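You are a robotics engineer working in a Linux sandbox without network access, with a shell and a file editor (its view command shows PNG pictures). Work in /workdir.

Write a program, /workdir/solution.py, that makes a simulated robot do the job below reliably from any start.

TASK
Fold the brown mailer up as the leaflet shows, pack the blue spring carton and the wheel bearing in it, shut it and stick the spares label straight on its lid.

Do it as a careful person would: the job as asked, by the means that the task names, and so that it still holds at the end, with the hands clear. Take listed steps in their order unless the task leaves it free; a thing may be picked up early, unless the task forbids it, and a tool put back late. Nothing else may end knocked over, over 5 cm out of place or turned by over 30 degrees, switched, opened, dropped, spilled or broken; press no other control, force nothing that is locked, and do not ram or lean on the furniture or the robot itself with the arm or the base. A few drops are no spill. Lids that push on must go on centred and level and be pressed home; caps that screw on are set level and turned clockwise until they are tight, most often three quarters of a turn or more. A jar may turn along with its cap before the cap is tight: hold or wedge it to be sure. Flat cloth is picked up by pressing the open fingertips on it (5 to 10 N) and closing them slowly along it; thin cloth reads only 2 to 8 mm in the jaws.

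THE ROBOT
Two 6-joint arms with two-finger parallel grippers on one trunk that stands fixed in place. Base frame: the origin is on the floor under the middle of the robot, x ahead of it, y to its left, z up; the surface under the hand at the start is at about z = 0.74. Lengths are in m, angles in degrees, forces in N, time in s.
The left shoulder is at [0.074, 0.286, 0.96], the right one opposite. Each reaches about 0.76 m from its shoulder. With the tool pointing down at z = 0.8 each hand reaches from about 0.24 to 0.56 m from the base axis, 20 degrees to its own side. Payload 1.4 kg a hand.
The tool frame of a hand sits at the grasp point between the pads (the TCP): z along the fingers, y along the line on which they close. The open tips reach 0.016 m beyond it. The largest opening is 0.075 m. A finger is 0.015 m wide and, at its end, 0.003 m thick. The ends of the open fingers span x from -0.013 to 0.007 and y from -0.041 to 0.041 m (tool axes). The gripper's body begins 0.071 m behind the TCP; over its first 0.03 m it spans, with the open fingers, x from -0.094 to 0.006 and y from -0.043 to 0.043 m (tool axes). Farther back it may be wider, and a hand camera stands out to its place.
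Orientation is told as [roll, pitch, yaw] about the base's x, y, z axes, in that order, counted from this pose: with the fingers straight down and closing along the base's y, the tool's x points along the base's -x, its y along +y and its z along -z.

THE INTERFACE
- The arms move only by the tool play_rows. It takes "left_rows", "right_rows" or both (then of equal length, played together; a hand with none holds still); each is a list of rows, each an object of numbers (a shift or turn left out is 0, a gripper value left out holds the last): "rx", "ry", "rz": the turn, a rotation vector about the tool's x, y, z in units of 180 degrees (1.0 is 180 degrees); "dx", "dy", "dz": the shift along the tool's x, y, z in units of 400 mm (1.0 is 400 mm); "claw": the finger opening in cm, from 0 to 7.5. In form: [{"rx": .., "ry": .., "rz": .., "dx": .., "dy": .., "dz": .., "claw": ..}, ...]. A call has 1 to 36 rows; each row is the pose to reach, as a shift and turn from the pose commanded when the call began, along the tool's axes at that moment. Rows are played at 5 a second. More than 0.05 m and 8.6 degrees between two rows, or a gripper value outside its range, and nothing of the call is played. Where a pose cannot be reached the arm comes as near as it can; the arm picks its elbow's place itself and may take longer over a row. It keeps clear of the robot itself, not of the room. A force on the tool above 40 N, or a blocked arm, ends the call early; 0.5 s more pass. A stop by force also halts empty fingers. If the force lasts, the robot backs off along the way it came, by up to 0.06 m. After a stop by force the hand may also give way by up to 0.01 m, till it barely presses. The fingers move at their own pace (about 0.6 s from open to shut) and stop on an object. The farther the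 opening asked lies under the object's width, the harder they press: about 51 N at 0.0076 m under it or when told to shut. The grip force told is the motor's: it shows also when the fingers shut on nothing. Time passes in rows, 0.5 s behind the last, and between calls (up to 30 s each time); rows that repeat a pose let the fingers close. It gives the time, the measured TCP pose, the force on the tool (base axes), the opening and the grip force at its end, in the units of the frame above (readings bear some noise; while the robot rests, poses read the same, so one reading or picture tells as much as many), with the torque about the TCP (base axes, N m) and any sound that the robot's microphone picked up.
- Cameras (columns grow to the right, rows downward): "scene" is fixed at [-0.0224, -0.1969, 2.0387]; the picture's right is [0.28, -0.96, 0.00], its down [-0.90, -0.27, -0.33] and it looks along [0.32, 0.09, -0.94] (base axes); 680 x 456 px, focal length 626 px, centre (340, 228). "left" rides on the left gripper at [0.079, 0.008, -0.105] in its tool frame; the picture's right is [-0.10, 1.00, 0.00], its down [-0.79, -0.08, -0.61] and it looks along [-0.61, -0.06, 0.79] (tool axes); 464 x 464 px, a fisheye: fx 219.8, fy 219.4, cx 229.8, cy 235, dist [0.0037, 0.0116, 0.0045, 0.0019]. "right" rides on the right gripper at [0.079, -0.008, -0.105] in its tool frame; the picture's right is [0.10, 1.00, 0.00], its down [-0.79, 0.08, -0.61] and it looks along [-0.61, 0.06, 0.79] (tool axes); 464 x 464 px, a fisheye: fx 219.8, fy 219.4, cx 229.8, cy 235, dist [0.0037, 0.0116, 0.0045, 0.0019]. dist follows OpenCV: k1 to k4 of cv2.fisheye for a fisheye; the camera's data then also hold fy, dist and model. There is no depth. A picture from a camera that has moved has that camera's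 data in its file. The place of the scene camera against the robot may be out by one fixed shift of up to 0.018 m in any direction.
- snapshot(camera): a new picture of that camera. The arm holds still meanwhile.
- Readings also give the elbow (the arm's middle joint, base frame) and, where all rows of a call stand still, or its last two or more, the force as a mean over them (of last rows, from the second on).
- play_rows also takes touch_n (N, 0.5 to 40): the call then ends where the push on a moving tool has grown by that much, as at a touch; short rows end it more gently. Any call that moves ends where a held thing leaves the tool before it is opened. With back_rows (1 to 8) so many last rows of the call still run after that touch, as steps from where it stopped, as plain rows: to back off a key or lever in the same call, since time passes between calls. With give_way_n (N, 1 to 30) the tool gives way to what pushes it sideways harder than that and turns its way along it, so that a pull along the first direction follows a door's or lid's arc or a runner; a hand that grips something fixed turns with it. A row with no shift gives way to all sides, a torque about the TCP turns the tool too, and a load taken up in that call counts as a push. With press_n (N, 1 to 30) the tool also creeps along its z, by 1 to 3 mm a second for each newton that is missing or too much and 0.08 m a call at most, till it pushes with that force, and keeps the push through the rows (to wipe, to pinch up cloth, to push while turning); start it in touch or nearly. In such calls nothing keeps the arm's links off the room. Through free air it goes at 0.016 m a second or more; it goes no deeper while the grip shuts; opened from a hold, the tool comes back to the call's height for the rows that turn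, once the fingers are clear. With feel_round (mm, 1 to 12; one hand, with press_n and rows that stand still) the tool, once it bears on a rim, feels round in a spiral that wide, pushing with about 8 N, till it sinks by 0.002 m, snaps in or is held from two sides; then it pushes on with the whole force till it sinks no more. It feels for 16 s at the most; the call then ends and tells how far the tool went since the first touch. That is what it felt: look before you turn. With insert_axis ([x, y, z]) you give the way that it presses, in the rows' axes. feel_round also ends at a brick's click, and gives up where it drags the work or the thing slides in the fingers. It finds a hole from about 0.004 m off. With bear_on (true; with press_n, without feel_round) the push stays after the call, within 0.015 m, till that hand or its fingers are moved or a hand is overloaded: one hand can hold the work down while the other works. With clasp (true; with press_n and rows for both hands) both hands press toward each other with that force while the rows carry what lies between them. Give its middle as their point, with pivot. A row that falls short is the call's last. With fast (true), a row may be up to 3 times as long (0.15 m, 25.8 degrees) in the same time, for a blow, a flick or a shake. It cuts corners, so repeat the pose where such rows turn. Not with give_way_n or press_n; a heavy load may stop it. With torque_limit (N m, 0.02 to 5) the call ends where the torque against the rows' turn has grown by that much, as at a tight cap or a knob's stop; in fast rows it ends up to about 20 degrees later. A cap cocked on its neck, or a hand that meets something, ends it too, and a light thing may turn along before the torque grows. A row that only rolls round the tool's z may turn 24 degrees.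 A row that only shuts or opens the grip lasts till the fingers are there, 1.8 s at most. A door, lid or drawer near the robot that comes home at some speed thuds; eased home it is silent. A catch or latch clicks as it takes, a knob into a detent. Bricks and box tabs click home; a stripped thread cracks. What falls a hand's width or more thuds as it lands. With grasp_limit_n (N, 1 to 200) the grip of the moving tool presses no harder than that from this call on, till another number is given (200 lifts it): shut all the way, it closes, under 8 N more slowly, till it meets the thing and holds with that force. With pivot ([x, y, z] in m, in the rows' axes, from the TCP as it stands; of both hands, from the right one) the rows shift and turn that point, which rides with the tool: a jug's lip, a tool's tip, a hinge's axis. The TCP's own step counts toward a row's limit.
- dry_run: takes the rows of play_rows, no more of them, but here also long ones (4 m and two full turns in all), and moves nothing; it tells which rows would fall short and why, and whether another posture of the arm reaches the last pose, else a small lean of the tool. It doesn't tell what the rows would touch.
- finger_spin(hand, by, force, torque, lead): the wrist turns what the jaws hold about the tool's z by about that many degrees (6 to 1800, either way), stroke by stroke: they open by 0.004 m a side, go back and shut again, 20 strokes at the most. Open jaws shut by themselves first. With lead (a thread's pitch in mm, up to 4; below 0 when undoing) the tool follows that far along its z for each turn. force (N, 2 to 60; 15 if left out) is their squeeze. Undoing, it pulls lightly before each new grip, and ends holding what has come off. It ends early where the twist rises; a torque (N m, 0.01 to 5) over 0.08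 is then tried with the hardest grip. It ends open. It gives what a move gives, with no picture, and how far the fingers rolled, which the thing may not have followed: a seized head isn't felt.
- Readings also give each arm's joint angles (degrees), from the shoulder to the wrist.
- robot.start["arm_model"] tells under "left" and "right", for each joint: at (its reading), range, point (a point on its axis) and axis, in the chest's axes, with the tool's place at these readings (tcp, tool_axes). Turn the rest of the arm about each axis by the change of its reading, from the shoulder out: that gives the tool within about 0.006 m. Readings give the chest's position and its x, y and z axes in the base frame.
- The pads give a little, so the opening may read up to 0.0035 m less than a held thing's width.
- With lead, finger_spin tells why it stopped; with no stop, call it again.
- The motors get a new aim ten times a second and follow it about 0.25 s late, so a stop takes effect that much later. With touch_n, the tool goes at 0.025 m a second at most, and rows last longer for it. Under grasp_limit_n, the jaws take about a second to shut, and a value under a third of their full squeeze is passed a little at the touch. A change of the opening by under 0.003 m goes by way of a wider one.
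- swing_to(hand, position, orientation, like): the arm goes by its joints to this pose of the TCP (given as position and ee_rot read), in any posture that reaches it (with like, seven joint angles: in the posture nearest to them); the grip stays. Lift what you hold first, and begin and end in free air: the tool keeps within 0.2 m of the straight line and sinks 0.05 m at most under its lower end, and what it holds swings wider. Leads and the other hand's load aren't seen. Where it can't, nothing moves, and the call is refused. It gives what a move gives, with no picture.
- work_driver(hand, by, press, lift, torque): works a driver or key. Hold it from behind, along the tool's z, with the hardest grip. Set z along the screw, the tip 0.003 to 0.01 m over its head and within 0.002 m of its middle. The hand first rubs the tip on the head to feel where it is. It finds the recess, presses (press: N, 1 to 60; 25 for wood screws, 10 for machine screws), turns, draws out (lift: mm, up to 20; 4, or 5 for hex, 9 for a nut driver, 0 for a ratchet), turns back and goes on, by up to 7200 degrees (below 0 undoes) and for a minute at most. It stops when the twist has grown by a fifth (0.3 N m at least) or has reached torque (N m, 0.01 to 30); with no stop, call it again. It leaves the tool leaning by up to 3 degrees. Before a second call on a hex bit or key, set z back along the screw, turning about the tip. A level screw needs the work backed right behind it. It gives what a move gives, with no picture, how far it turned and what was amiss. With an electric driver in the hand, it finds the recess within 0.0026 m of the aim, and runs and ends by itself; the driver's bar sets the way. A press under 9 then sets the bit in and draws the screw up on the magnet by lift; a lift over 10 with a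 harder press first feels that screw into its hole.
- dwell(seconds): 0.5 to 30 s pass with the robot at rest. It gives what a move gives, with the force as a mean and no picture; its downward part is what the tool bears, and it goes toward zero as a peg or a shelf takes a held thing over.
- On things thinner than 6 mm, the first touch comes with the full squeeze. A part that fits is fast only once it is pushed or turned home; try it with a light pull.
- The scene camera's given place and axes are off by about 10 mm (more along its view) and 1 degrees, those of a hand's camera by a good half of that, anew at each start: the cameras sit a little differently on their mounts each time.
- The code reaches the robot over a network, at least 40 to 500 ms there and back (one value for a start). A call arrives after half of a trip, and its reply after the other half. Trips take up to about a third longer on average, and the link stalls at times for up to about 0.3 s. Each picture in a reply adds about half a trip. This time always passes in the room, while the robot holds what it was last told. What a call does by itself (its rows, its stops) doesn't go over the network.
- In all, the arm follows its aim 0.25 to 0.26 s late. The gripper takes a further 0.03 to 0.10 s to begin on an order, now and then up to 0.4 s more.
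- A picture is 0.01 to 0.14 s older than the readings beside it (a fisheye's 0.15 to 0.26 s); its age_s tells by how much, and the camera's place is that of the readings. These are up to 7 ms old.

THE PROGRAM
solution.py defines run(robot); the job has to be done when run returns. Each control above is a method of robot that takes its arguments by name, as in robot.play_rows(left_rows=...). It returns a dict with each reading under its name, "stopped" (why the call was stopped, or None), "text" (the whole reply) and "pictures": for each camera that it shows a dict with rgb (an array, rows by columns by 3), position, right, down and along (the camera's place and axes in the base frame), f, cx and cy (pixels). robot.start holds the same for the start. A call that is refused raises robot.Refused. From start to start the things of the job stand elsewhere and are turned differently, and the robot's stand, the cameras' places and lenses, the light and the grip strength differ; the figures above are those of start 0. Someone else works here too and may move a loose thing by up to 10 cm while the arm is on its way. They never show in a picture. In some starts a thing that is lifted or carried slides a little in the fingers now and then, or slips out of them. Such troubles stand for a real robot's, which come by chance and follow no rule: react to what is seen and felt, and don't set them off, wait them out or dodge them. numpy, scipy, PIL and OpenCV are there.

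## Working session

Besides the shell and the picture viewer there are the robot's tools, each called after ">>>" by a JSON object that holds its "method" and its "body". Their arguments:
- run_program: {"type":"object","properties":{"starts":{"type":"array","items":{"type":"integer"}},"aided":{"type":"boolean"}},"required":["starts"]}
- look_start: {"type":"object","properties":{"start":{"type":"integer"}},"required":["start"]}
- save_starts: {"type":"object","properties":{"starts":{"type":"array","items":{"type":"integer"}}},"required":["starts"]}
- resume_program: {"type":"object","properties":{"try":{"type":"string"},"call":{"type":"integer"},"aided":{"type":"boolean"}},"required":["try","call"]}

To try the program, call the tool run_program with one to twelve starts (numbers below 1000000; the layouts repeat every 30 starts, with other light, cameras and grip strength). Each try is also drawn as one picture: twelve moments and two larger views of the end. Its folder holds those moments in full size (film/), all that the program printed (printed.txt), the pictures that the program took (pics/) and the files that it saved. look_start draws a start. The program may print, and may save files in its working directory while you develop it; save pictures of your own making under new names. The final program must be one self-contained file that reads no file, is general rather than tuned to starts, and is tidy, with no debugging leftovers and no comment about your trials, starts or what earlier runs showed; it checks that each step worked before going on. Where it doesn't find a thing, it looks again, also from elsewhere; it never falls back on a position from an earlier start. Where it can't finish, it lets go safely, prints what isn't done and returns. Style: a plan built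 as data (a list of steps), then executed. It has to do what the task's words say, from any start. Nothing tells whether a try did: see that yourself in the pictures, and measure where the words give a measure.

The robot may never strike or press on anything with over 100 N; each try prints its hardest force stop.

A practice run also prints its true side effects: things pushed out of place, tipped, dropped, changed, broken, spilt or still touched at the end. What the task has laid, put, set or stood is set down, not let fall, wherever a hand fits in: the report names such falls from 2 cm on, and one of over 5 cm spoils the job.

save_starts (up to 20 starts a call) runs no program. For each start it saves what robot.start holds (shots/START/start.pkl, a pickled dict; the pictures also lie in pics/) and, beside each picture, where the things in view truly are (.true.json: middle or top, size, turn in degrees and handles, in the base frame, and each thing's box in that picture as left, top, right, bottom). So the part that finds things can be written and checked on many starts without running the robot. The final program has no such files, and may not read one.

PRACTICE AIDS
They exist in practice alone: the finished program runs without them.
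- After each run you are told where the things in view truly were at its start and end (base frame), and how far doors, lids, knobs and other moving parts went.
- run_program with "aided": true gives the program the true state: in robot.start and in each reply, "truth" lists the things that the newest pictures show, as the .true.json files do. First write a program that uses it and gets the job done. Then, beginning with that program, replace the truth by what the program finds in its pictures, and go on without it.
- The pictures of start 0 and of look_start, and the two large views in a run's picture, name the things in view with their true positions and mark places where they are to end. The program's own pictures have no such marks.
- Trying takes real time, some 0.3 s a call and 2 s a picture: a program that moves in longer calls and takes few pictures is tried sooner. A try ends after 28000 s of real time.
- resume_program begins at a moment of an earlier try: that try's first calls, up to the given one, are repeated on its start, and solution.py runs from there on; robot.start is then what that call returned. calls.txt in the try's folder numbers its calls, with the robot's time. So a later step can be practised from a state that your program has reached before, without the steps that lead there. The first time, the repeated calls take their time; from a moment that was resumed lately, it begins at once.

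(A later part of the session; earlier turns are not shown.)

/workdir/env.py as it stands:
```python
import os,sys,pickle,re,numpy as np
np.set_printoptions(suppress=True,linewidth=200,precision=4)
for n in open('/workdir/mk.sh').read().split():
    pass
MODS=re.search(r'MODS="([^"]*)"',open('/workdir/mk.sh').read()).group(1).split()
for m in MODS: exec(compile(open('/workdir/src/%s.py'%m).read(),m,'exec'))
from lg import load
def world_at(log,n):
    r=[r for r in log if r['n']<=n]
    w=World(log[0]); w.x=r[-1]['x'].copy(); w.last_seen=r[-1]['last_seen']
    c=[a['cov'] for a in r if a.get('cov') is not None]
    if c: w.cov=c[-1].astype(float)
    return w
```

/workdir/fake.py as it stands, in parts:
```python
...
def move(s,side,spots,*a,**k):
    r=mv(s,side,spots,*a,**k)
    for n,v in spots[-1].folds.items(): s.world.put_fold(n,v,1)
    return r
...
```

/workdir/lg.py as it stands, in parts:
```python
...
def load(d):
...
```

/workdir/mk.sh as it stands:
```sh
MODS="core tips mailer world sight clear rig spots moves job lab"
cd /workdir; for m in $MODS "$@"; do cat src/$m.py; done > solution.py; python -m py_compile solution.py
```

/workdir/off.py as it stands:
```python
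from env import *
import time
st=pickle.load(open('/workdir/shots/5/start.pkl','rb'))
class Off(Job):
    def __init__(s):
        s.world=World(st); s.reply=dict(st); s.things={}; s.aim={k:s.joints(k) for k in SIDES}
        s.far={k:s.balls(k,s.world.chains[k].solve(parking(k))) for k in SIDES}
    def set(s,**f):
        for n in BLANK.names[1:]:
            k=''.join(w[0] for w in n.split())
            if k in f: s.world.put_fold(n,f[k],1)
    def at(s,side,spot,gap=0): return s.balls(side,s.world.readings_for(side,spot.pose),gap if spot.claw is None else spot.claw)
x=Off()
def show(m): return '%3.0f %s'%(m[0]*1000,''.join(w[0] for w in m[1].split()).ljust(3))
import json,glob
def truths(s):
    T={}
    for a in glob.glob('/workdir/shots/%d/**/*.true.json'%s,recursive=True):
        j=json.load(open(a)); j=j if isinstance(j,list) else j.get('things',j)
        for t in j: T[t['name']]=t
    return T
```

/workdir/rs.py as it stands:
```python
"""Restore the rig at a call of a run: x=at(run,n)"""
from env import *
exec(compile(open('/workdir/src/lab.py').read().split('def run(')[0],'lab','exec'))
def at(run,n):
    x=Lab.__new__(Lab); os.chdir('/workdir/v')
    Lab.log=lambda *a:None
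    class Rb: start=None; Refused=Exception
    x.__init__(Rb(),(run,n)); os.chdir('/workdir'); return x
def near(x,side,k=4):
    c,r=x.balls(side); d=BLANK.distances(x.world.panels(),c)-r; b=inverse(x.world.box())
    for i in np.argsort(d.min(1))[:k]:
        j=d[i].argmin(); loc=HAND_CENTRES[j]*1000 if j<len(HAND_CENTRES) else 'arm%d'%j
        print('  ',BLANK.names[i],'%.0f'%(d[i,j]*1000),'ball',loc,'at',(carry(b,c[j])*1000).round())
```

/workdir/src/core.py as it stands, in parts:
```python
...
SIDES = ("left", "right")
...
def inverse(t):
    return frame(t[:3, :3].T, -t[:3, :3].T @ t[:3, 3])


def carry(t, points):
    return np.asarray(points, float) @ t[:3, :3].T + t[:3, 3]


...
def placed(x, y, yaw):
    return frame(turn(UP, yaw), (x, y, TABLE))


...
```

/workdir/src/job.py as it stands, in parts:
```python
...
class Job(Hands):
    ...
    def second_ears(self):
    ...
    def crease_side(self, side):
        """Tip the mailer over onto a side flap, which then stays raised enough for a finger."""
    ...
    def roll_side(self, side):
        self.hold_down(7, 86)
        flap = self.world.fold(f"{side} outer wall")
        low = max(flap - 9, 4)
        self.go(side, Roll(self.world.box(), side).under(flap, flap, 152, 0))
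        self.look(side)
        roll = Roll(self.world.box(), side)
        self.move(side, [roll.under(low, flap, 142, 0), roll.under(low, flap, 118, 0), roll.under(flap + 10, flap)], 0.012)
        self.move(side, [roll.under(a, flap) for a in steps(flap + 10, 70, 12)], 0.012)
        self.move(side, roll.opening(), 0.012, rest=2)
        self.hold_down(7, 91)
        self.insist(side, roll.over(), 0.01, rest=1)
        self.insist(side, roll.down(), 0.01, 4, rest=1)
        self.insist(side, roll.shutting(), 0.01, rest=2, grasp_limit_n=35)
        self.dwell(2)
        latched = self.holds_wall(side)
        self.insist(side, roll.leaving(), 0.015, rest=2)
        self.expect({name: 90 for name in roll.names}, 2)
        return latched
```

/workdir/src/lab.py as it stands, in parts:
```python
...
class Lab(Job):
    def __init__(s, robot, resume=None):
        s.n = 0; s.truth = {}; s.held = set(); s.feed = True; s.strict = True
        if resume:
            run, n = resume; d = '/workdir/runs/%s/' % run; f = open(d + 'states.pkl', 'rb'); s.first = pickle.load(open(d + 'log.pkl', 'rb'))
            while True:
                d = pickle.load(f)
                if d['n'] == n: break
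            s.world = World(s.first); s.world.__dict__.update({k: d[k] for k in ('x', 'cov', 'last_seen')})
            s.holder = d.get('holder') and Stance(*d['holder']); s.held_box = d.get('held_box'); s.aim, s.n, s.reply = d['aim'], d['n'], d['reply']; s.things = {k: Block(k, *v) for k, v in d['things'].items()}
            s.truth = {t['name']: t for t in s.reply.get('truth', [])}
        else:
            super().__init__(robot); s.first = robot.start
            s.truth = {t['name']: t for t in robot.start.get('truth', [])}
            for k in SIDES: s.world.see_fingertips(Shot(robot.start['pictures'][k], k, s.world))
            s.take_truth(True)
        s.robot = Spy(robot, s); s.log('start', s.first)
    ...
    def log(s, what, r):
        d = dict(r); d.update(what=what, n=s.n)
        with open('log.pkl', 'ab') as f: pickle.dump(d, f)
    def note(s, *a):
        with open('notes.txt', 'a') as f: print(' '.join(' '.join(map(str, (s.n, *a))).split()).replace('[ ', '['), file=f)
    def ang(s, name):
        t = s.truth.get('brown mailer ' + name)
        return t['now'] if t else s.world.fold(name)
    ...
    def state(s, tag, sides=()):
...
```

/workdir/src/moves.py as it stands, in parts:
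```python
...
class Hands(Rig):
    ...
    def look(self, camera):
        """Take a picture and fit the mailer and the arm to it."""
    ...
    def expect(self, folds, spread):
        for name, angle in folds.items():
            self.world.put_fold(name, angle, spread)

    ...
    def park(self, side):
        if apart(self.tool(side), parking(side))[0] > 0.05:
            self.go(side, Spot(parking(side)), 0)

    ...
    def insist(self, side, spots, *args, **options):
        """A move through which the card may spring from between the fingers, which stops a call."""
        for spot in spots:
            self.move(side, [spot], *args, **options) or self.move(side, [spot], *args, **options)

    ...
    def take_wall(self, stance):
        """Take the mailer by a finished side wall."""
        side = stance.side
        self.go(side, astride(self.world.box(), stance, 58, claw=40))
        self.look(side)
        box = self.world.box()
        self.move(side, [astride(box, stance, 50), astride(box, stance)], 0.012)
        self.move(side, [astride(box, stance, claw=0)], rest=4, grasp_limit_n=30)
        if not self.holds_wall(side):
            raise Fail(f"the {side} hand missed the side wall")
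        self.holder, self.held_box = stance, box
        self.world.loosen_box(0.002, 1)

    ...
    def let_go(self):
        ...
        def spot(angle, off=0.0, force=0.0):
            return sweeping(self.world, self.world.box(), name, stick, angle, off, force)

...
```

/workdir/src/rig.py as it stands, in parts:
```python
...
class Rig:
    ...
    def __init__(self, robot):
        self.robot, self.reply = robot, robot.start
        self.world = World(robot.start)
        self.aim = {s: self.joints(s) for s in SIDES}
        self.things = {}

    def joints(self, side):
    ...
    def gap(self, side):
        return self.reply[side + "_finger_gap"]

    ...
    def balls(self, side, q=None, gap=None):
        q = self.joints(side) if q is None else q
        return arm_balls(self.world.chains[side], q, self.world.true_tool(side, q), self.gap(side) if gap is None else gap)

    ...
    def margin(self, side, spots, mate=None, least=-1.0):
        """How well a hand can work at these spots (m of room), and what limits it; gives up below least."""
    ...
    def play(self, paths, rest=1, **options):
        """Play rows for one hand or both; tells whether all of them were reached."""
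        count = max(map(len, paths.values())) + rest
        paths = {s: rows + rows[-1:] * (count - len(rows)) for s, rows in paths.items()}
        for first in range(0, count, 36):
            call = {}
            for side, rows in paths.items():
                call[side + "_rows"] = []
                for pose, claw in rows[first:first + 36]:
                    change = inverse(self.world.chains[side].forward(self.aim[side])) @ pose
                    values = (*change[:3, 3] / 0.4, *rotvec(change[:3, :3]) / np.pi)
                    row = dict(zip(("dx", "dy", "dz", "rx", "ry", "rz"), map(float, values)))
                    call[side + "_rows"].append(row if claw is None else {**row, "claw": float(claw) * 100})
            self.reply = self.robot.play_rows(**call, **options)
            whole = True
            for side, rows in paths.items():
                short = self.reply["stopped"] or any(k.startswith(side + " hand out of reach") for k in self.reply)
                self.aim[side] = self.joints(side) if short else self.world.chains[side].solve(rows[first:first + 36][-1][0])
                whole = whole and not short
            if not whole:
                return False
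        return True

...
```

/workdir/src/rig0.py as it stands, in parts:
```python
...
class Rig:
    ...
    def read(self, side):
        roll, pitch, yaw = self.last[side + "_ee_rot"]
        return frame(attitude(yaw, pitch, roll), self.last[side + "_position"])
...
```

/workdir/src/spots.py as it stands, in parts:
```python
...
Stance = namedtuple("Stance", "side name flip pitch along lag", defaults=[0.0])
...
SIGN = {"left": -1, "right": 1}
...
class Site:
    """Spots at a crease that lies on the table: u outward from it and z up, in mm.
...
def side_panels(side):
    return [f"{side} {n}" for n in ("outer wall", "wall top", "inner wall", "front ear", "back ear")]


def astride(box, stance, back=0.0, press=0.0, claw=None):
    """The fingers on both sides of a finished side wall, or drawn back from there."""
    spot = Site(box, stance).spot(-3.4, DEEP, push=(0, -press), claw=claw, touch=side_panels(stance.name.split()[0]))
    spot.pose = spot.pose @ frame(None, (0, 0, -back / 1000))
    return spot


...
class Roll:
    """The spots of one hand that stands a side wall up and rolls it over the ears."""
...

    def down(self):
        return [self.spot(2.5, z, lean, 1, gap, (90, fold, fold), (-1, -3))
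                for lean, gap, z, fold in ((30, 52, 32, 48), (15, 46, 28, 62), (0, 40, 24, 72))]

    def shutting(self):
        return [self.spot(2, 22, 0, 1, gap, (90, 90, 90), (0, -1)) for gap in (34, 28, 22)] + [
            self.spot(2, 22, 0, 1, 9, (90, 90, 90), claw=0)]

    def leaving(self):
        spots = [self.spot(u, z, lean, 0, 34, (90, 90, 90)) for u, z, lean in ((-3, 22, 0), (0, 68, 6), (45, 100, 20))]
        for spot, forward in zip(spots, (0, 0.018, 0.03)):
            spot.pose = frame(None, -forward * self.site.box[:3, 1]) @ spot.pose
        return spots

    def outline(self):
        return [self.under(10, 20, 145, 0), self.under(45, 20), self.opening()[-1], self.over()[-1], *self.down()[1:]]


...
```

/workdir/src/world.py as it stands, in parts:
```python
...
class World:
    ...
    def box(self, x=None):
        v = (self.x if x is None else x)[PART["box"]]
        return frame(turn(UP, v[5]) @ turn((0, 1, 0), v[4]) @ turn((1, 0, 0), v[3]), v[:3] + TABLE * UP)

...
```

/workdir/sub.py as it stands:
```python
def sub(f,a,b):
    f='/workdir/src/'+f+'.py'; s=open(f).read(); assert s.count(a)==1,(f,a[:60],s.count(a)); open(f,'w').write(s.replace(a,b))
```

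```bash
cd /workdir && cut -c1-200 runs/028_start5/notes.txt
```

```text
98 finish_ L[-18 63 197]g2/50F[0 0 1] fw=85 bw=84 l=2 tf=20 lfe=-7 rfe=-7 box 403 139 -22
99 finish_ L[-19 47 180]g2/50F[-1 0 7] bw=82 l=4 tf=68 box 403 137 -21
100 finish_ L[-18 62 193]g2/50F[2 -1 0] tf=43
101 finish_ L[-45 40 217]g36/0F[-1 0 0] l=1 tf=31
101 chose place_for (0.42 0.20 -84) 12 right lid wing
103 look l 124 171 [2 -2 0]
104 grasp L[-54 -57 32]g30/0F[0 -1 0]
105 grasp L[-55 -57 31]g2/50F[-1 0 0] bw=80 box 403 139 -22
106 shift_b L[-57 -58 34]g2/50F[0 -1 0] bw=77 box 423 198 -84 tilt2
107 hold_do L[-57 -59 29]g2/50F[0 1 7] fw=88 box 421 200 -84
108 look s 182 256
110 look r 141 282 [0 -1 0]
111 sweep R[124 -83 31]g0/39F[1 -2 1] rfe=-5
112 sweep R[77 -30 33]g0/39F[2 0 1] rfe=123
113 sweep R[58 -43 31]g0/38F[0 2 1] rfe=168
114 sweep R[110 -27 25]g0/38F[-3 3 -2] rfe=95
115 sweep R[121 -35 70]g0/38F[-1 -1 0]
116 hold_do L[-55 -59 30]g2/50F[0 0 -1]
117 release L[-55 -62 76]g36/0F[0 -1 0] fw=86
119 look l 151 237 [1 -1 1]
120 take_ha L[-33 84 199]g50/0F[0 2 2]
121 take_ha L[-34 85 197]g2/50F[0 1 1]
122 take_ha L[-35 87 195]g2/50F[1 0 5] bw=75 tf=33
123 hold_do L[-36 48 192]g2/50F[0 2 6] bw=83 l=3 tf=48
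124 look s 127 246
126 look r 80 169 [-4 -1 1]
127 sweep R[127 74 30]g0/39F[-1 6 -1]
128 sweep R[76 24 31]g0/38F[4 -4 3] rbe=124
129 sweep R[62 46 31]g0/39F[3 -3 1] bw=82 l=5 rbe=172
130 sweep R[106 23 29]g0/38F[-1 2 -2] rbe=98
131 sweep R[118 9 71]g0/38F[-2 0 -1]
132 chose crease_side 0 42 lid
133 crease_ L[110 43 227]g2/50F[-2 -1 1] bw=85 l=4 tf=44 box 427 159 -84 tilt47
134 crease_ L[-36 41 196]g2/50F[-1 2 0] box 422 197 -84
135 hold_do L[-38 40 193]g2/50F[1 -1 6] row=19
136 look s 179 252
137 hold_do L[-38 46 193]g2/50F[1 -2 6] row=21
139 look r 73 214 [-1 3 2]
140 roll_si R[188 2 51]g0/38F[2 0 0] row=31 rwt=4 riw=3 box 421 199 -85
141 roll_si R[132 1 96]g0/39F[1 -1 -1] row=64 rwt=7 riw=6
142 roll_si R[108 0 85]g60/0F[1 0 2] bw=84 row=91
143 hold_do L[-39 32 192]g2/50F[-1 2 7] bw=87 tf=46
144 roll_si R[96 -2 79]g59/0F[2 0 3] rwt=16 riw=13
145 roll_si R[84 -3 70]g59/0F[3 0 2] rwt=36
146 roll_si R[74 -4 54]g59/0F[2 1 2] rwt=62
147 roll_si R[72 -3 43]g52/1F[1 0 2] rwt=90 riw=11
148 roll_si R[74 -3 35]g46/2F[3 -2 4] rfe=93 rbe=96 rwt=98 riw=21
149 roll_si R[75 -3 26]g40/2F[-1 2 4] riw=40
150 roll_si R[80 0 22]g32/2F[0 0 1] rbe=93 riw=52
151 roll_si R[83 1 22]g28/2F[-3 2 1] riw=57
152 roll_si R[85 0 22]g23/10F[-2 2 1] rfe=91 rbe=92 rwt=94 riw=66
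153 roll_si R[92 2 23]g10/15F[0 0 2] rwt=69 riw=109
154 dwell rfe=90 rbe=90
155 roll_si R[90 1 24]g34/1F[1 -1 0] row=88 rwt=71 riw=91
156 roll_si R[94 -19 60]g34/0F[-3 3 -1] rfe=88 rbe=88 row=75 rwt=57 riw=62
157 roll_si R[138 -33 94]g34/0F[-2 1 -1] row=52
157 LATCH True
159 look s 115 205
159 side1 rfe=90 row=91 rwt=90
159 chose place_for (0.42 0.04 -88) 12 left lid wing
160 hold_do L[-35 43 195]g2/50F[0 -2 0] bw=85
161 let_go L[-35 8 232]g56/0F[-1 1 -1] bw=82 l=1 tf=31
164 look r 139 250 [-2 -1 -3]
165 take_wa R[119 -42 41]g40/1F[2 -2 2] rfe=80 rbe=76 row=31 rwt=61 box 444 231 -85 tilt9
166 take_wa R[160 -43 39]g2/31F[1 -1 2] fw=80 bw=80 rbe=80 row=-0 rwt=41 riw=49 box 439 274 -84
166 FAIL the right hand missed the side wall
167 look s 218 254
```

```bash
cd /workdir && cat > t_a.py <<'E'
import pickle
f=open('/workdir/runs/028_start5/log.pkl','rb')
while True:
    try: d=pickle.load(f)
    except EOFError: break
    if 150<=d['n']<=156 and 'truth' in d:
        T={t['name']:t for t in d['truth']}
        print(d['n'],d.get('right_finger_gap'),d.get('right_gripper_force'),[T.get('brown mailer '+k,{}).get('now') for k in ('right outer wall','right wall top','right inner wall','right front ear','right back ear','front wall','back wall')],[ (k,v) for k,v in d.items() if 'sound' in k or 'micro' in k])
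        if d['n']==154:
            for k in T:
                if 'right inner' in k or 'right wall top' in k or 'right outer' in k or k in('brown mailer','brown mailer inside'): print(T[k])
            print(list(T)); print([k for k in d])
E
python t_a.py; ls runs/028_start5/pics/*.png | tr '\n' ' '; ls runs/028_start5/film
```

```text
150 0.0324 2.5 [90.4, 98.5, 51.7, 92.3, 93.2, 86.5, 87.5] []
151 0.0278 2.1 [90.4, 98.5, 56.8, 91.9, 93.0, 86.5, 87.5] []
152 0.0229 10.4 [89.7, 94.5, 66.3, 91.3, 91.6, 86.4, 87.4] []
153 0.0102 15.0 [90.5, 68.9, 109.3, 90.9, 91.1, 86.4, 87.3] []
154 0.0086 26.7 [90.0, 70.0, 110.0, 89.6, 89.6, 86.4, 86.6] []
{'name': 'brown mailer', 'centre': [0.421, 0.201, 0.741], 'size': [0.186, 0.113, 0.003], 'yaw': -84.0, 'tilt': 0, 'foot_top_z': [0.74, 0.743]}
{'name': 'brown mailer inside', 'top': [0.425, 0.201, 0.743], 'size': [0.142, 0.086], 'yaw': -84.0}
{'name': 'brown mailer right inner wall', 'centre': [0.43, 0.114, 0.774], 'handles': [[0.43, 0.114, 0.753]], 'moves': 'turns', 'axis': [-0.99, -0.1, 0.0], 'pivot': [0.43, 0.114, 0.803], 'now': 110.0, 'shut_open': [90.0, 0.0]}
{'name': 'brown mailer right outer wall', 'centre': [0.431, 0.108, 0.771], 'moves': 'turns', 'axis': [-0.99, -0.1, 0.0], 'pivot': [0.431, 0.108, 0.741], 'now': 90.0, 'shut_open': [90.0, 0.0]}
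{'name': 'brown mailer right wall top', 'centre': [0.43, 0.111, 0.802], 'moves': 'turns', 'axis': [-0.99, -0.1, 0.0], 'pivot': [0.431, 0.108, 0.8], 'now': 70.0, 'shut_open': [90.0, 0.0]}
['brown mailer', 'blue spring carton', 'brown mailer inside', 'wheel bearing', 'spares label', 'brown mailer right inner wall', 'brown mailer right outer wall', 'brown mailer right wall top', 'brown mailer right front ear', 'brown mailer right back ear', 'brown mailer tuck flap', 'brown mailer right lid wing', 'brown mailer lid', 'brown mailer front wall', 'brown mailer left lid wing', 'brown mailer back wall']
['stopped', 'text', 't', 'left_position', 'left_ee_rot', 'left_contact_force', 'left_mean force', 'left_wrist_torque', 'left_finger_gap', 'left_gripper_force', 'left_joint angles', 'left_elbow', 'right_position', 'right_ee_rot', 'right_contact_force', 'right_mean force', 'right_wrist_torque', 'right_finger_gap', 'right_gripper_force', 'right_joint angles', 'right_elbow', 'chest position', 'chest axes', 'truth', 'pictures', 'what', 'n']
155 0.0338 0.8 [88.4, 70.8, 90.9, 89.3, 89.3, 86.3, 86.6] []
156 0.0338 0.1 [75.0, 57.0, 61.5, 87.7, 88.1, 86.3, 86.6] []
runs/028_start5/pics/138_left.png runs/028_start5/pics/143_scene.png runs/028_start5/pics/145_right.png runs/028_start5/pics/155_left.png runs/028_start5/pics/161_scene.png runs/028_start5/pics/163_right.png runs/028_start5/pics/174_scene.png runs/028_start5/pics/177_right.png runs/028_start5/pics/199_scene.png runs/028_start5/pics/204_right.png runs/028_start5/pics/207_scene.png 00_262s.png
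01_293s.png
02_310s.png
03_340s.png
04_359s.png
05_362s.png
06_384s.png
07_397s.png
08_418s.png
09_446s.png
10_468s.png
11_468s.png
```

```bash
cd /workdir
cat > src/y2.py <<'E'
def job(x):
    roll=Roll(x.world.box(),R)
    def p(t): x.note(t,x.gap(R),x.reply['right_gripper_force'],[x.ang('right '+k) for k in ('outer wall','wall top','inner wall')])
    def at(z,f,push=0): x.move(R,[roll.spot(2,z,0,1,9,(90,90,90),(0,-push),claw=0)],0.004,rest=4,grasp_limit_n=f); p((z,f))
    at(22,14); at(22,8); at(22,5); at(16,5); at(16,10); at(10,10); at(10,5)
    x.move(R,[roll.spot(-3.4,14,0,0,20,(90,90,90))],rest=3); p('open')
    x.move(R,[roll.spot(-3.4,14,0,0,34,(90,90,90))],rest=3); p('open')
RESUME=lambda s:('028_start5',154)
E
sh mk.sh y2
```

```text
(no output)
```

>>> {"method": "resume_program", "body": {"try": "028_start5", "call": 154, "aided": true}}

```text
start 5: the program ran to its end; ended at 454 s after 10 calls; force stops 0; side effects: sp box flap is still touched; picture: runs/029_start5/film.png
truly, at the start (base frame, m): brown mailer middle [0.385, 0.005, 0.741], turned 9.0 degrees; blue spring carton middle [0.534, 0.252, 0.749], turned 119.0 degrees; brown mailer inside top [0.384, 0.008, 0.743], turned 9.0 degrees; wheel bearing middle [0.501, 0.423, 0.748], turned -44.0 degrees; spares label middle [0.414, -0.232, 0.815], turned -107.0 degrees; brown mailer left front ear middle [0.285, -0.097, 0.741], turned to -0.0 degrees (shut 90.0, open 0.0); brown mailer left outer wall middle [0.263, -0.015, 0.741], turned to -0.0 degrees (shut 90.0, open 0.0); brown mailer left wall top middle [0.231, -0.02, 0.741], turned to -0.0 degrees (shut 90.0, open 0.0); brown mailer left inner wall middle [0.199, -0.025, 0.741], turned to -0.0 degrees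 (shut 90.0, open 0.0); brown mailer front wall middle [0.398, -0.08, 0.741], turned to 0.0 degrees (shut 90.0, open 0.0); brown mailer left back ear middle [0.258, 0.07, 0.741], turned to 0.0 degrees (shut 90.0, open 0.0); label feeder middle [0.45, -0.243, 0.777], turned -107.0 degrees; brown mailer back wall middle [0.371, 0.09, 0.741], turned to -0.0 degrees (shut 90.0, open 0.0); brown mailer tuck flap middle [0.345, 0.253, 0.741], turned to -0.0 degrees (shut 90.0, open 0.0); brown mailer right front ear middle [0.511, -0.061, 0.741], turned to -0.0 degrees (shut 90.0, open 0.0); brown mailer left lid wing middle [0.255, 0.157, 0.741], turned to 0.0 degrees (shut 90.0, open 0.0)
truly, at the end (base frame, m): brown mailer middle [0.421, 0.201, 0.741], turned -84.0 degrees; blue spring carton middle [0.313, 0.497, 0.749], turned -120.0 degrees; brown mailer inside top [0.425, 0.201, 0.743], turned -84.0 degrees; wheel bearing middle [0.303, 0.593, 0.748], turned 60.0 degrees; spares label middle [0.414, -0.232, 0.815], turned -107.0 degrees; brown mailer right inner wall middle [0.43, 0.115, 0.773], turned to 102.7 degrees (shut 90.0, open 0.0); brown mailer right outer wall middle [0.431, 0.108, 0.771], turned to 89.7 degrees (shut 90.0, open 0.0); brown mailer right wall top middle [0.43, 0.111, 0.801], turned to 76.4 degrees (shut 90.0, open 0.0); brown mailer right front ear middle [0.397, 0.108, 0.771], turned to 89.5 degrees (shut 90.0, open 0.0); brown mailer tuck flap middle [0.46, 0.205, 0.928], turned to 45.7 degrees (shut 90.0, open 0.0); brown mailer lid middle [0.48, 0.207, 0.855], turned to 4.5 degrees (shut 90.0, open 0.0); brown mailer right lid wing middle [0.49, 0.104, 0.856], turned to 0.2 degrees (shut 90.0, open 0.0); brown mailer front wall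 middle [0.363, 0.195, 0.771], turned to 86.3 degrees (shut 90.0, open 0.0); brown mailer left lid wing middle [0.469, 0.31, 0.856], turned to 0.3 degrees (shut 90.0, open 0.0); brown mailer back wall middle [0.479, 0.207, 0.771], turned to 86.6 degrees (shut 90.0, open 0.0); brown mailer left back ear middle [0.468, 0.321, 0.77], turned to -1.1 degrees (shut 90.0, open 0.0)
truly, parts that move: brown mailer left front ear turns from 90 (shut) to 0 (open) degrees: -0 at the start, -7.3 to -0 on the way, -7.2 at the end; brown mailer left outer wall turns from 90 (shut) to 0 (open) degrees: -0 at the start, -0 to 0.4 on the way, 0.4 at the end; brown mailer left wall top turns from 90 (shut) to 0 (open) degrees: -0 at the start, -0 to -0 on the way, -0 at the end; brown mailer left inner wall turns from 90 (shut) to 0 (open) degrees: -0 at the start, -0 to -0 on the way, -0 at the end; brown mailer front wall turns from 90 (shut) to 0 (open) degrees: 0 at the start, 0 to 88.1 on the way, 86.3 at the end; brown mailer left back ear turns from 90 (shut) to 0 (open) degrees: 0 at the start, -5.1 to 0 on the way, -1.1 at the end; brown mailer back wall turns from 90 (shut) to 0 (open) degrees: -0 at the start, -0 to 138.1 on the way, 86.6 at the end; brown mailer tuck flap turns from 90 (shut) to 0 (open) degrees: -0 at the start, -0 to 68.2 on the way, 45.7 at the end
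```

```bash
cd /workdir && cut -c1-200 runs/029_start5/notes.txt
```

```text
155 at R[91 0 23]g9/16F[-1 1 0] fw=86 bw=87 l=4 tf=46 lfe=-7 rfe=90 rbe=90 row=90 rwt=70 riw=110 box 421 201 -84
155 (22, 14) 0.0088 15.9 [89.9, 70.3, 109.7]
156 at R[91 1 24]g9/10F[2 -1 1]
156 (22, 8) 0.0089 10.3 [89.9, 70.3, 109.7]
157 at R[91 1 24]g9/6F[1 0 0]
157 (22, 5) 0.0093 5.5 [89.9, 70.5, 109.6]
158 at R[91 1 23]g9/6F[1 -1 2]
158 (16, 5) 0.0093 5.6 [89.9, 70.5, 109.5]
159 at R[91 0 23]g9/9F[2 -2 2]
159 (16, 10) 0.0092 9.4 [89.9, 70.5, 109.5]
160 at R[91 1 23]g9/10F[3 -3 4]
160 (10, 10) 0.0092 9.7 [89.9, 70.5, 109.5]
161 at R[91 1 23]g9/6F[3 -3 4]
161 (10, 5) 0.0093 5.6 [90.0, 70.8, 109.3]
162 job R[92 0 17]g20/0F[1 -1 1] rwt=76 riw=104
162 open 0.0203 0.0 [89.7, 75.6, 103.5]
163 job R[91 0 17]g34/0F[0 0 0]
163 open 0.0343 0.0 [89.7, 76.2, 102.9]
164 look s 109 211
```

```bash
cd /workdir && cat > src/y2.py <<'E'
def job(x):
    roll=Roll(x.world.box(),R); keys=set(x.reply)
    def p(t): x.note(t,x.gap(R),x.reply['right_gripper_force'],[x.ang('right '+k) for k in ('outer wall','wall top','inner wall')],{k:x.reply[k] for k in set(x.reply)-keys-{'truth','pictures'}})
    def s(u,z,push=0,claw=0): return roll.spot(u,z,0,0,0,(90,90,90),(0,-push),claw)
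    x.move(R,[s(-3.4,72,0,30)],0.015); p('up'); x.move(R,[s(-4,70)],rest=4,grasp_limit_n=200); p('shut')
    for f in (2,5,8,12): x.move(R,[s(-4,62,f)],0.004,rest=3); p(f)
    x.move(R,[s(-4,75)],0.01,rest=3); p('off')
RESUME=lambda s:('029_start5',163)
E
sh mk.sh y2
```

```text
(no output)
```

>>> {"method": "resume_program", "body": {"try": "029_start5", "call": 163, "aided": true}}

```text
start 5: the program ran to its end; ended at 472 s after 8 calls; force stops 0; side effects: sp box flap is still touched; sp box right side is still touched; sp box right roll is still touched; sp box right inner is still touched; picture: runs/030_start5/film.png
truly, at the start (base frame, m): brown mailer middle [0.385, 0.005, 0.741], turned 9.0 degrees; blue spring carton middle [0.534, 0.252, 0.749], turned 119.0 degrees; brown mailer inside top [0.384, 0.008, 0.743], turned 9.0 degrees; wheel bearing middle [0.501, 0.423, 0.748], turned -44.0 degrees; spares label middle [0.414, -0.232, 0.815], turned -107.0 degrees; brown mailer left front ear middle [0.285, -0.097, 0.741], turned to -0.0 degrees (shut 90.0, open 0.0); brown mailer left outer wall middle [0.263, -0.015, 0.741], turned to -0.0 degrees (shut 90.0, open 0.0); brown mailer left wall top middle [0.231, -0.02, 0.741], turned to -0.0 degrees (shut 90.0, open 0.0); brown mailer left inner wall middle [0.199, -0.025, 0.741], turned to -0.0 degrees (shut 90.0, open 0.0); brown mailer front wall middle [0.398, -0.08, 0.741], turned to 0.0 degrees (shut 90.0, open 0.0); brown mailer left back ear middle [0.258, 0.07, 0.741], turned to 0.0 degrees (shut 90.0, open 0.0); label feeder middle [0.45, -0.243, 0.777], turned -107.0 degrees; brown mailer back wall middle [0.371, 0.09, 0.741], turned to -0.0 degrees (shut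 90.0, open 0.0); brown mailer tuck flap middle [0.345, 0.253, 0.741], turned to -0.0 degrees (shut 90.0, open 0.0); brown mailer right front ear middle [0.511, -0.061, 0.741], turned to -0.0 degrees (shut 90.0, open 0.0); brown mailer left lid wing middle [0.255, 0.157, 0.741], turned to 0.0 degrees (shut 90.0, open 0.0)
truly, at the end (base frame, m): brown mailer middle [0.42, 0.2, 0.742], turned -84.0 degrees; blue spring carton middle [0.313, 0.497, 0.749], turned -120.0 degrees; brown mailer inside top [0.424, 0.2, 0.744], turned -84.0 degrees; wheel bearing middle [0.303, 0.593, 0.748], turned 60.0 degrees; spares label middle [0.414, -0.232, 0.815], turned -107.0 degrees; brown mailer right wall top middle [0.43, 0.11, 0.803], turned to 70.4 degrees (shut 90.0, open 0.0); brown mailer right inner wall middle [0.43, 0.113, 0.775], turned to 109.6 degrees (shut 90.0, open 0.0); brown mailer right outer wall middle [0.43, 0.107, 0.772], turned to 89.9 degrees (shut 90.0, open 0.0); brown mailer tuck flap middle [0.46, 0.205, 0.928], turned to 46.1 degrees (shut 90.0, open 0.0); brown mailer right front ear middle [0.397, 0.107, 0.772], turned to 89.6 degrees (shut 90.0, open 0.0); brown mailer right lid wing middle [0.491, 0.103, 0.857], turned to 0.2 degrees (shut 90.0, open 0.0); brown mailer lid middle [0.48, 0.206, 0.856], turned to 4.2 degrees (shut 90.0, open 0.0); brown mailer left lid wing middle [0.469, 0.309, 0.856], turned to 0.3 degrees (shut 90.0, open 0.0); brown mailer front wall middle [0.362, 0.194, 0.772], turned to 86.2 degrees (shut 90.0, open 0.0); brown mailer back wall middle [0.478, 0.206, 0.771], turned to 86.7 degrees (shut 90.0, open 0.0); brown mailer left back ear middle [0.467, 0.32, 0.769], turned to -1.1 degrees (shut 90.0, open 0.0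)
truly, parts that move: brown mailer left front ear turns from 90 (shut) to 0 (open) degrees: -0 at the start, -0 to -0 on the way, -0 at the end; brown mailer left outer wall turns from 90 (shut) to 0 (open) degrees: -0 at the start, -0 to -0 on the way, -0 at the end; brown mailer left wall top turns from 90 (shut) to 0 (open) degrees: -0 at the start, -0 to -0 on the way, -0 at the end; brown mailer left inner wall turns from 90 (shut) to 0 (open) degrees: -0 at the start, -0 to -0 on the way, -0 at the end; brown mailer front wall turns from 90 (shut) to 0 (open) degrees: 0 at the start, 0 to 86.4 on the way, 86.2 at the end; brown mailer left back ear turns from 90 (shut) to 0 (open) degrees: 0 at the start, -1.1 to 0 on the way, -1.1 at the end; brown mailer back wall turns from 90 (shut) to 0 (open) degrees: -0 at the start, -0 to 86.7 on the way, 86.7 at the end; brown mailer tuck flap turns from 90 (shut) to 0 (open) degrees: -0 at the start, -0 to 46.1 on the way, 46.1 at the end
```

```bash
cd /workdir && cut -c1-250 runs/030_start5/notes.txt
```

```text
163 TIGHT r -8 tuck flap job
164 job R[93 -3 62]g30/0F[0 -1 -2] fw=86 bw=87 l=4 tf=46 lfe=-7 rfe=90 rbe=90 row=90 rwt=77 riw=102 box 421 200 -84
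164 up 0.0297 0.0 [89.7, 76.6, 102.5] {}
164 TIGHT r -6 tuck flap job
165 job R[91 -3 63]g7/50F[2 -2 0] rwt=71 riw=109
165 shut 0.0067 50.5 [90.0, 71.4, 108.7] {}
165 TIGHT r -0 tuck flap job
166 job R[90 -4 61]g7/50F[1 -1 3]
166 2 0.0067 49.6 [90.2, 70.9, 109.2] {}
166 TIGHT r -0 tuck flap job
167 job R[90 -5 60]g7/49F[0 0 5]
167 5 0.0067 49.4 [90.4, 70.4, 109.7] {}
167 TIGHT r -0 tuck flap job
168 job R[89 -6 59]g7/50F[-2 2 9]
168 8 0.0067 50.0 [90.4, 70.1, 109.9] {}
168 TIGHT r -0 tuck flap job
169 job R[89 -7 57]g7/50F[-1 0 12] rwt=70
169 12 0.0067 50.5 [90.3, 70.0, 110.1] {}
169 TIGHT r -10 tuck flap job
170 job R[91 -4 64]g7/50F[0 1 0]
170 off 0.0067 49.9 [90.0, 70.5, 109.6] {}
171 look s 107 210
```

```bash
cd /workdir && cat > t_a.py <<'E'
from rs import *
x=at('029_start5',163); box=x.world.box()
for pitch in (-34,-42,-50):
  for al in (0,-12):
    for lean in (0,10,20):
      S=Site(box,Stance(R,'right outer wall',-1,pitch,al))
      print(pitch,al,lean,['%.0f %s'%(m[0]*1000,m[1]) for m in [x.margin(R,[S.spot(-4,z,lean,push=(0,-f),claw=c,touch=side_panels(R))],x.balls(L)) for z,f,c in ((24,0,30),(74,0,30),(62,10,0))]])
E
python t_a.py
```

```text
-34 0 0 ['16 tuck flap', '-9 tuck flap', '-0 tuck flap']
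-34 0 10 ['23 tuck flap', '-8 tuck flap', '-5 tuck flap']
-34 0 20 ['24 tuck flap', '8 tuck flap', '7 tuck flap']
-34 -12 0 ['24 other arm', '1 tuck flap', '8 tuck flap']
-34 -12 10 ['31 front wall', '2 tuck flap', '4 tuck flap']
-34 -12 20 ['31 front wall', '12 tuck flap', '13 tuck flap']
-42 0 0 ['28 right wall top', '6 tuck flap', '11 tuck flap']
-42 0 10 ['26 front wall', '8 tuck flap', '9 tuck flap']
-42 0 20 ['28 front wall', '18 tuck flap', '10 softness']
-42 -12 0 ['20 front wall', '6 other arm', '11 other arm']
-42 -12 10 ['23 front wall', '19 tuck flap', '15 softness']
-42 -12 20 ['25 front wall', '28 tuck flap', '11 softness']
-50 0 0 ['20 right wall top', '12 other arm', '17 other arm']
-50 0 10 ['18 front wall', '24 tuck flap', '12 softness']
-50 0 20 ['22 right inner wall', '33 tuck flap', '8 softness']
-50 -12 0 ['12 front wall', '13 other arm', '18 softness']
-50 -12 10 ['15 front wall', '36 tuck flap', '13 softness']
-50 -12 20 ['17 front wall', '44 tuck flap', '9 softness']
```

```bash
cd /workdir && cat > src/y2.py <<'E'
def job(x):
    S=Site(x.world.box(),Stance(R,'right outer wall',-1,-40,-8)); keys=set(x.reply)
    def p(t): x.note(t,x.gap(R),x.reply['right_gripper_force'],[x.ang('right '+k) for k in ('outer wall','wall top','inner wall')],{k:x.reply[k] for k in set(x.reply)-keys-{'truth','pictures'}})
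    def s(u,z,lean=20,push=0,claw=0): return S.spot(u,z,lean,push=(0,-push),claw=claw,touch=side_panels(R))
    x.move(R,[s(-3.4,50,6,0,34),s(-2,78,20,0,34)],0.015); p('up'); x.move(R,[s(-4.5,72)],rest=4,grasp_limit_n=200); p('shut')
    for f in (2,5,8,12): x.move(R,[s(-4.5,62,20,f)],0.004,rest=3); p(f)
    x.move(R,[s(-4,80)],0.01,rest=3); p('off')
RESUME=lambda s:('029_start5',163)
E
sh mk.sh y2
```

```text
(no output)
```

>>> {"method": "resume_program", "body": {"try": "029_start5", "call": 163, "aided": true}}

```text
start 5: the program ran to its end; ended at 475 s after 8 calls; force stops 0; side effects: sp box flap is still touched; picture: runs/031_start5/film.png
truly, at the start (base frame, m): brown mailer middle [0.385, 0.005, 0.741], turned 9.0 degrees; blue spring carton middle [0.534, 0.252, 0.749], turned 119.0 degrees; brown mailer inside top [0.384, 0.008, 0.743], turned 9.0 degrees; wheel bearing middle [0.501, 0.423, 0.748], turned -44.0 degrees; spares label middle [0.414, -0.232, 0.815], turned -107.0 degrees; brown mailer left front ear middle [0.285, -0.097, 0.741], turned to -0.0 degrees (shut 90.0, open 0.0); brown mailer left outer wall middle [0.263, -0.015, 0.741], turned to -0.0 degrees (shut 90.0, open 0.0); brown mailer left wall top middle [0.231, -0.02, 0.741], turned to -0.0 degrees (shut 90.0, open 0.0); brown mailer left inner wall middle [0.199, -0.025, 0.741], turned to -0.0 degrees (shut 90.0, open 0.0); brown mailer front wall middle [0.398, -0.08, 0.741], turned to 0.0 degrees (shut 90.0, open 0.0); brown mailer left back ear middle [0.258, 0.07, 0.741], turned to 0.0 degrees (shut 90.0, open 0.0); label feeder middle [0.45, -0.243, 0.777], turned -107.0 degrees; brown mailer back wall middle [0.371, 0.09, 0.741],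 turned to -0.0 degrees (shut 90.0, open 0.0); brown mailer tuck flap middle [0.345, 0.253, 0.741], turned to -0.0 degrees (shut 90.0, open 0.0); brown mailer right front ear middle [0.511, -0.061, 0.741], turned to -0.0 degrees (shut 90.0, open 0.0); brown mailer left lid wing middle [0.255, 0.157, 0.741], turned to 0.0 degrees (shut 90.0, open 0.0)
truly, at the end (base frame, m): brown mailer middle [0.421, 0.201, 0.741], turned -84.0 degrees; blue spring carton middle [0.313, 0.497, 0.749], turned -120.0 degrees; brown mailer inside top [0.425, 0.201, 0.743], turned -84.0 degrees; wheel bearing middle [0.303, 0.593, 0.748], turned 60.0 degrees; spares label middle [0.414, -0.232, 0.815], turned -107.0 degrees; brown mailer right wall top middle [0.431, 0.111, 0.801], turned to 80.8 degrees (shut 90.0, open 0.0); brown mailer tuck flap middle [0.46, 0.205, 0.928], turned to 45.6 degrees (shut 90.0, open 0.0); brown mailer right inner wall middle [0.43, 0.115, 0.773], turned to 98.4 degrees (shut 90.0, open 0.0); brown mailer right outer wall middle [0.431, 0.108, 0.771], turned to 89.6 degrees (shut 90.0, open 0.0); brown mailer right front ear middle [0.397, 0.108, 0.771], turned to 89.5 degrees (shut 90.0, open 0.0); brown mailer right lid wing middle [0.49, 0.104, 0.856], turned to 0.2 degrees (shut 90.0, open 0.0); brown mailer lid middle [0.48, 0.207, 0.855], turned to 4.6 degrees (shut 90.0, open 0.0); brown mailer left lid wing middle [0.469, 0.31, 0.856], turned to 0.3 degrees (shut 90.0, open 0.0); brown mailer front wall middle [0.363, 0.195, 0.771], turned to 86.3 degrees (shut 90.0, open 0.0); brown mailer back wall middle [0.479, 0.207, 0.771], turned to 86.7 degrees (shut 90.0, open 0.0); brown mailer left back ear middle [0.468, 0.321, 0.77], turned to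 -1.1 degrees (shut 90.0, open 0.0)
truly, parts that move: brown mailer left front ear turns from 90 (shut) to 0 (open) degrees: -0 at the start, -0 to -0 on the way, -0 at the end; brown mailer left outer wall turns from 90 (shut) to 0 (open) degrees: -0 at the start, -0 to -0 on the way, -0 at the end; brown mailer left wall top turns from 90 (shut) to 0 (open) degrees: -0 at the start, -0 to -0 on the way, -0 at the end; brown mailer left inner wall turns from 90 (shut) to 0 (open) degrees: -0 at the start, -0 to -0 on the way, -0 at the end; brown mailer front wall turns from 90 (shut) to 0 (open) degrees: 0 at the start, 0 to 86.3 on the way, 86.3 at the end; brown mailer left back ear turns from 90 (shut) to 0 (open) degrees: 0 at the start, -1.1 to 0 on the way, -1.1 at the end; brown mailer back wall turns from 90 (shut) to 0 (open) degrees: -0 at the start, -0 to 86.7 on the way, 86.7 at the end; brown mailer tuck flap turns from 90 (shut) to 0 (open) degrees: -0 at the start, -0 to 45.7 on the way, 45.6 at the end
```

```bash
cd /workdir && cut -c1-250 runs/031_start5/notes.txt
```

```text
164 job R[91 -10 73]g34/0F[-2 1 0] fw=86 bw=87 l=4 tf=46 lfe=-7 rfe=90 rbe=90 row=90 rwt=77 riw=102 box 421 201 -84
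164 up 0.0344 0.0 [89.7, 76.6, 102.5] {}
165 job R[88 -9 73]g0/36F[1 0 1]
165 shut 0.0002 35.9 [89.6, 76.9, 102.3] {}
166 job R[89 -12 65]g0/37F[1 -2 5] rwt=80 riw=99 click, click
166 2 0.0002 36.6 [90.3, 80.4, 98.8] {'heard': 'click, click'}
167 job R[89 -13 63]g0/37F[2 -3 7]
167 5 0.0002 36.6 [90.4, 80.4, 98.8] {}
168 job R[89 -14 62]g0/36F[1 -2 11]
168 8 0.0002 36.5 [90.4, 80.5, 98.7] {}
169 job R[89 -16 59]g0/36F[2 -2 14]
169 12 0.0002 36.3 [90.4, 80.7, 98.5] {}
170 job R[90 -10 73]g0/36F[1 -1 -1]
170 off 0.0002 36.5 [89.6, 80.8, 98.4] {}
171 look s 129 212
```

```bash
cd /workdir
python - <<'E'
from sub import sub
s=open('src/spots.py').read()
a=s.index('    def down(self'); b=s.index('    def outline(self')
s=s[:a]+'''    def down(self):
        return [self.spot(2.5, z, lean, 1, gap, (90, fold, fold), (-1, -3))
                for lean, gap, z, fold in ((30, 52, 32, 48), (15, 46, 28, 62), (0, 40, 26, 72))]

    def shutting(self):
        return [self.spot(2, 26, 0, 1, gap, (90, 90, 90), (0, -1)) for gap in (34, 28, 22)] + [
            self.spot(2, 26, 0, 1, 9, (90, 90, 90), claw=0)]

    def seating(self, claw):
        return self.spot(-3.4, 20, 0, 0, 0, (90, 90, 90), (0, -5 if claw == 0 else 0), claw)

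    def topping(self, height, lean=20, press=0.0, claw=0):
        site = Site(self.site.box, self.site.stance._replace(pitch=-40, along=8 * self.site.stance.flip * SIGN[self.site.stance.side]))
        return site.spot(-4, height, lean, push=(0, -press), claw=claw, folds=dict.fromkeys(self.names[:3], 90), touch=self.names)

'''+s[b:]
open('src/spots.py','w').write(s)
s=open('src/job.py').read()
a=s.index('        self.insist(side, roll.shutting()')
s=s[:a]+'''        clicks = self.clicks
        for _ in range(3):
            self.insist(side, roll.shutting()[:-1], 0.01, grasp_limit_n=25)
            self.insist(side, roll.shutting()[-1:], 0.01, rest=9)
            self.insist(side, [roll.seating(0)], 0.003, rest=4, grasp_limit_n=6)
            self.insist(side, [roll.seating(20)], 0.01, rest=4)
            if self.reply[side + "_gripper_force"] < 1:
                break
        self.insist(side, [roll.seating(34), roll.topping(50, 6, claw=34), roll.topping(80, claw=34)], 0.015, rest=0, grasp_limit_n=200)
        self.expect(dict(zip(roll.names, (90, 81, 98, 90, 90))), 2)
        self.move(side, [roll.topping(74)], rest=4)
        self.move(side, [roll.topping(62, press=6)], 0.004, rest=3)
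        self.move(side, [roll.topping(90)], 0.015)
        return self.clicks - clicks
'''
open('src/job.py','w').write(s)
sub('rig','''        self.things = {}
''','''        self.things, self.clicks = {}, 0
''')
sub('rig','''            whole = True
''','''            self.clicks += self.reply.get("heard", "").count("click")
            whole = True
''')
sub('lab','s.n = 0; s.truth = {};','s.n = s.clicks = 0; s.truth = {};')
sub('moves','grasp_limit_n=30)','grasp_limit_n=20)')
sub('moves','[astride(box, stance, claw=0)], rest=4','[astride(box, stance, claw=0)], rest=7')
E
cat > t_a.py <<'E'
from off import *
for side in SIDES:
    r=Roll(placed(.42,.1,-90),side); print(r.site.stance,(carry(inverse(r.site.box),r.topping(62).pose[:3,3])*1000).round())
E
python t_a.py
```

```text
Stance(side='left', name='left outer wall', flip=1, pitch=-34, along=0, lag=0.0) [-94. -15.  76.]
Stance(side='right', name='right outer wall', flip=-1, pitch=-34, along=0, lag=0.0) [ 94. -15.  76.]
```

```bash
cd /workdir && python - <<'E'
from sub import sub
sub('spots','along=8 * self.site.stance.flip * SIGN[self.site.stance.side]))','along=-8))')
E
cat > src/y2.py <<'E'
def job(x):
    x.strict=2; x.note('LATCH',x.roll_side(R)); x.look('scene'); x.state('side1')
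    x.second_ears(); x.crease_side(L); x.note('LATCH',x.roll_side(L)); x.park(L); x.let_go(); x.park(R); x.look('scene'); x.state('side2')
RESUME=lambda s:('028_start5',136)
E
sh mk.sh y2
```

```text
(no output)
```

>>> {"method": "resume_program", "body": {"try": "028_start5", "call": 136, "aided": true}}

```text
start 5: the program ran to its end; ended at 615 s after 94 calls; force stops 0; side effects: none; picture: runs/032_start5/film.png
truly, at the start (base frame, m): brown mailer middle [0.385, 0.005, 0.741], turned 9.0 degrees; blue spring carton middle [0.534, 0.252, 0.749], turned 119.0 degrees; brown mailer inside top [0.384, 0.008, 0.743], turned 9.0 degrees; wheel bearing middle [0.501, 0.423, 0.748], turned -44.0 degrees; spares label middle [0.414, -0.232, 0.815], turned -107.0 degrees; brown mailer left front ear middle [0.285, -0.097, 0.741], turned to -0.0 degrees (shut 90.0, open 0.0); brown mailer left outer wall middle [0.263, -0.015, 0.741], turned to -0.0 degrees (shut 90.0, open 0.0); brown mailer left wall top middle [0.231, -0.02, 0.741], turned to -0.0 degrees (shut 90.0, open 0.0); brown mailer left inner wall middle [0.199, -0.025, 0.741], turned to -0.0 degrees (shut 90.0, open 0.0); brown mailer front wall middle [0.398, -0.08, 0.741], turned to 0.0 degrees (shut 90.0, open 0.0); brown mailer left back ear middle [0.258, 0.07, 0.741], turned to 0.0 degrees (shut 90.0, open 0.0); label feeder middle [0.45, -0.243, 0.777], turned -107.0 degrees; brown mailer back wall middle [0.371, 0.09, 0.741], turned to -0.0 degrees (shut 90.0, open 0.0); brown mailer tuck flap middle [0.345, 0.253, 0.741], turned to -0.0 degrees (shut 90.0, open 0.0); brown mailer right front ear middle [0.511, -0.061, 0.741], turned to -0.0 degrees (shut 90.0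, open 0.0); brown mailer left lid wing middle [0.255, 0.157, 0.741], turned to 0.0 degrees (shut 90.0, open 0.0)
truly, at the end (base frame, m): brown mailer middle [0.457, 0.051, 0.741], turned -92.0 degrees; blue spring carton middle [0.313, 0.497, 0.749], turned -120.0 degrees; brown mailer inside top [0.461, 0.051, 0.743], turned -92.0 degrees; wheel bearing middle [0.303, 0.593, 0.748], turned 60.0 degrees; spares label middle [0.414, -0.232, 0.815], turned -107.0 degrees; label feeder middle [0.45, -0.243, 0.777], turned -107.0 degrees; brown mailer left wall top middle [0.461, 0.183, 0.789], turned to 56.9 degrees (shut 90.0, open 0.0); brown mailer left inner wall middle [0.461, 0.156, 0.805], turned to 48.1 degrees (shut 90.0, open 0.0); brown mailer left lid wing middle [0.522, 0.153, 0.856], turned to 0.2 degrees (shut 90.0, open 0.0); brown mailer left outer wall middle [0.461, 0.164, 0.763], turned to 47.6 degrees (shut 90.0, open 0.0); brown mailer left front ear middle [0.427, 0.142, 0.771], turned to 89.1 degrees (shut 90.0, open 0.0); brown mailer left back ear middle [0.493, 0.14, 0.771], turned to 88.7 degrees (shut 90.0, open 0.0)
truly, parts that move: brown mailer left front ear turns from 90 (shut) to 0 (open) degrees: -0 at the start, -7.3 to 162.4 on the way, 89.1 at the end; brown mailer left outer wall turns from 90 (shut) to 0 (open) degrees: -0 at the start, -0 to 90.6 on the way, 47.6 at the end; brown mailer left wall top turns from 90 (shut) to 0 (open) degrees: -0 at the start, -0 to 98.3 on the way, 56.9 at the end; brown mailer left inner wall turns from 90 (shut) to 0 (open) degrees: -0 at the start, -0 to 86.4 on the way, 48.1 at the end; brown mailer front wall turns from 90 (shut) to 0 (open) degrees: 0 at the start, 0 to 88.1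 on the way, 86.2 at the end; brown mailer left back ear turns from 90 (shut) to 0 (open) degrees: 0 at the start, -5.1 to 171.2 on the way, 88.7 at the end; brown mailer back wall turns from 90 (shut) to 0 (open) degrees: -0 at the start, -0 to 138.1 on the way, 87 at the end; brown mailer tuck flap turns from 90 (shut) to 0 (open) degrees: -0 at the start, -0 to 68.2 on the way, 30.6 at the end
```

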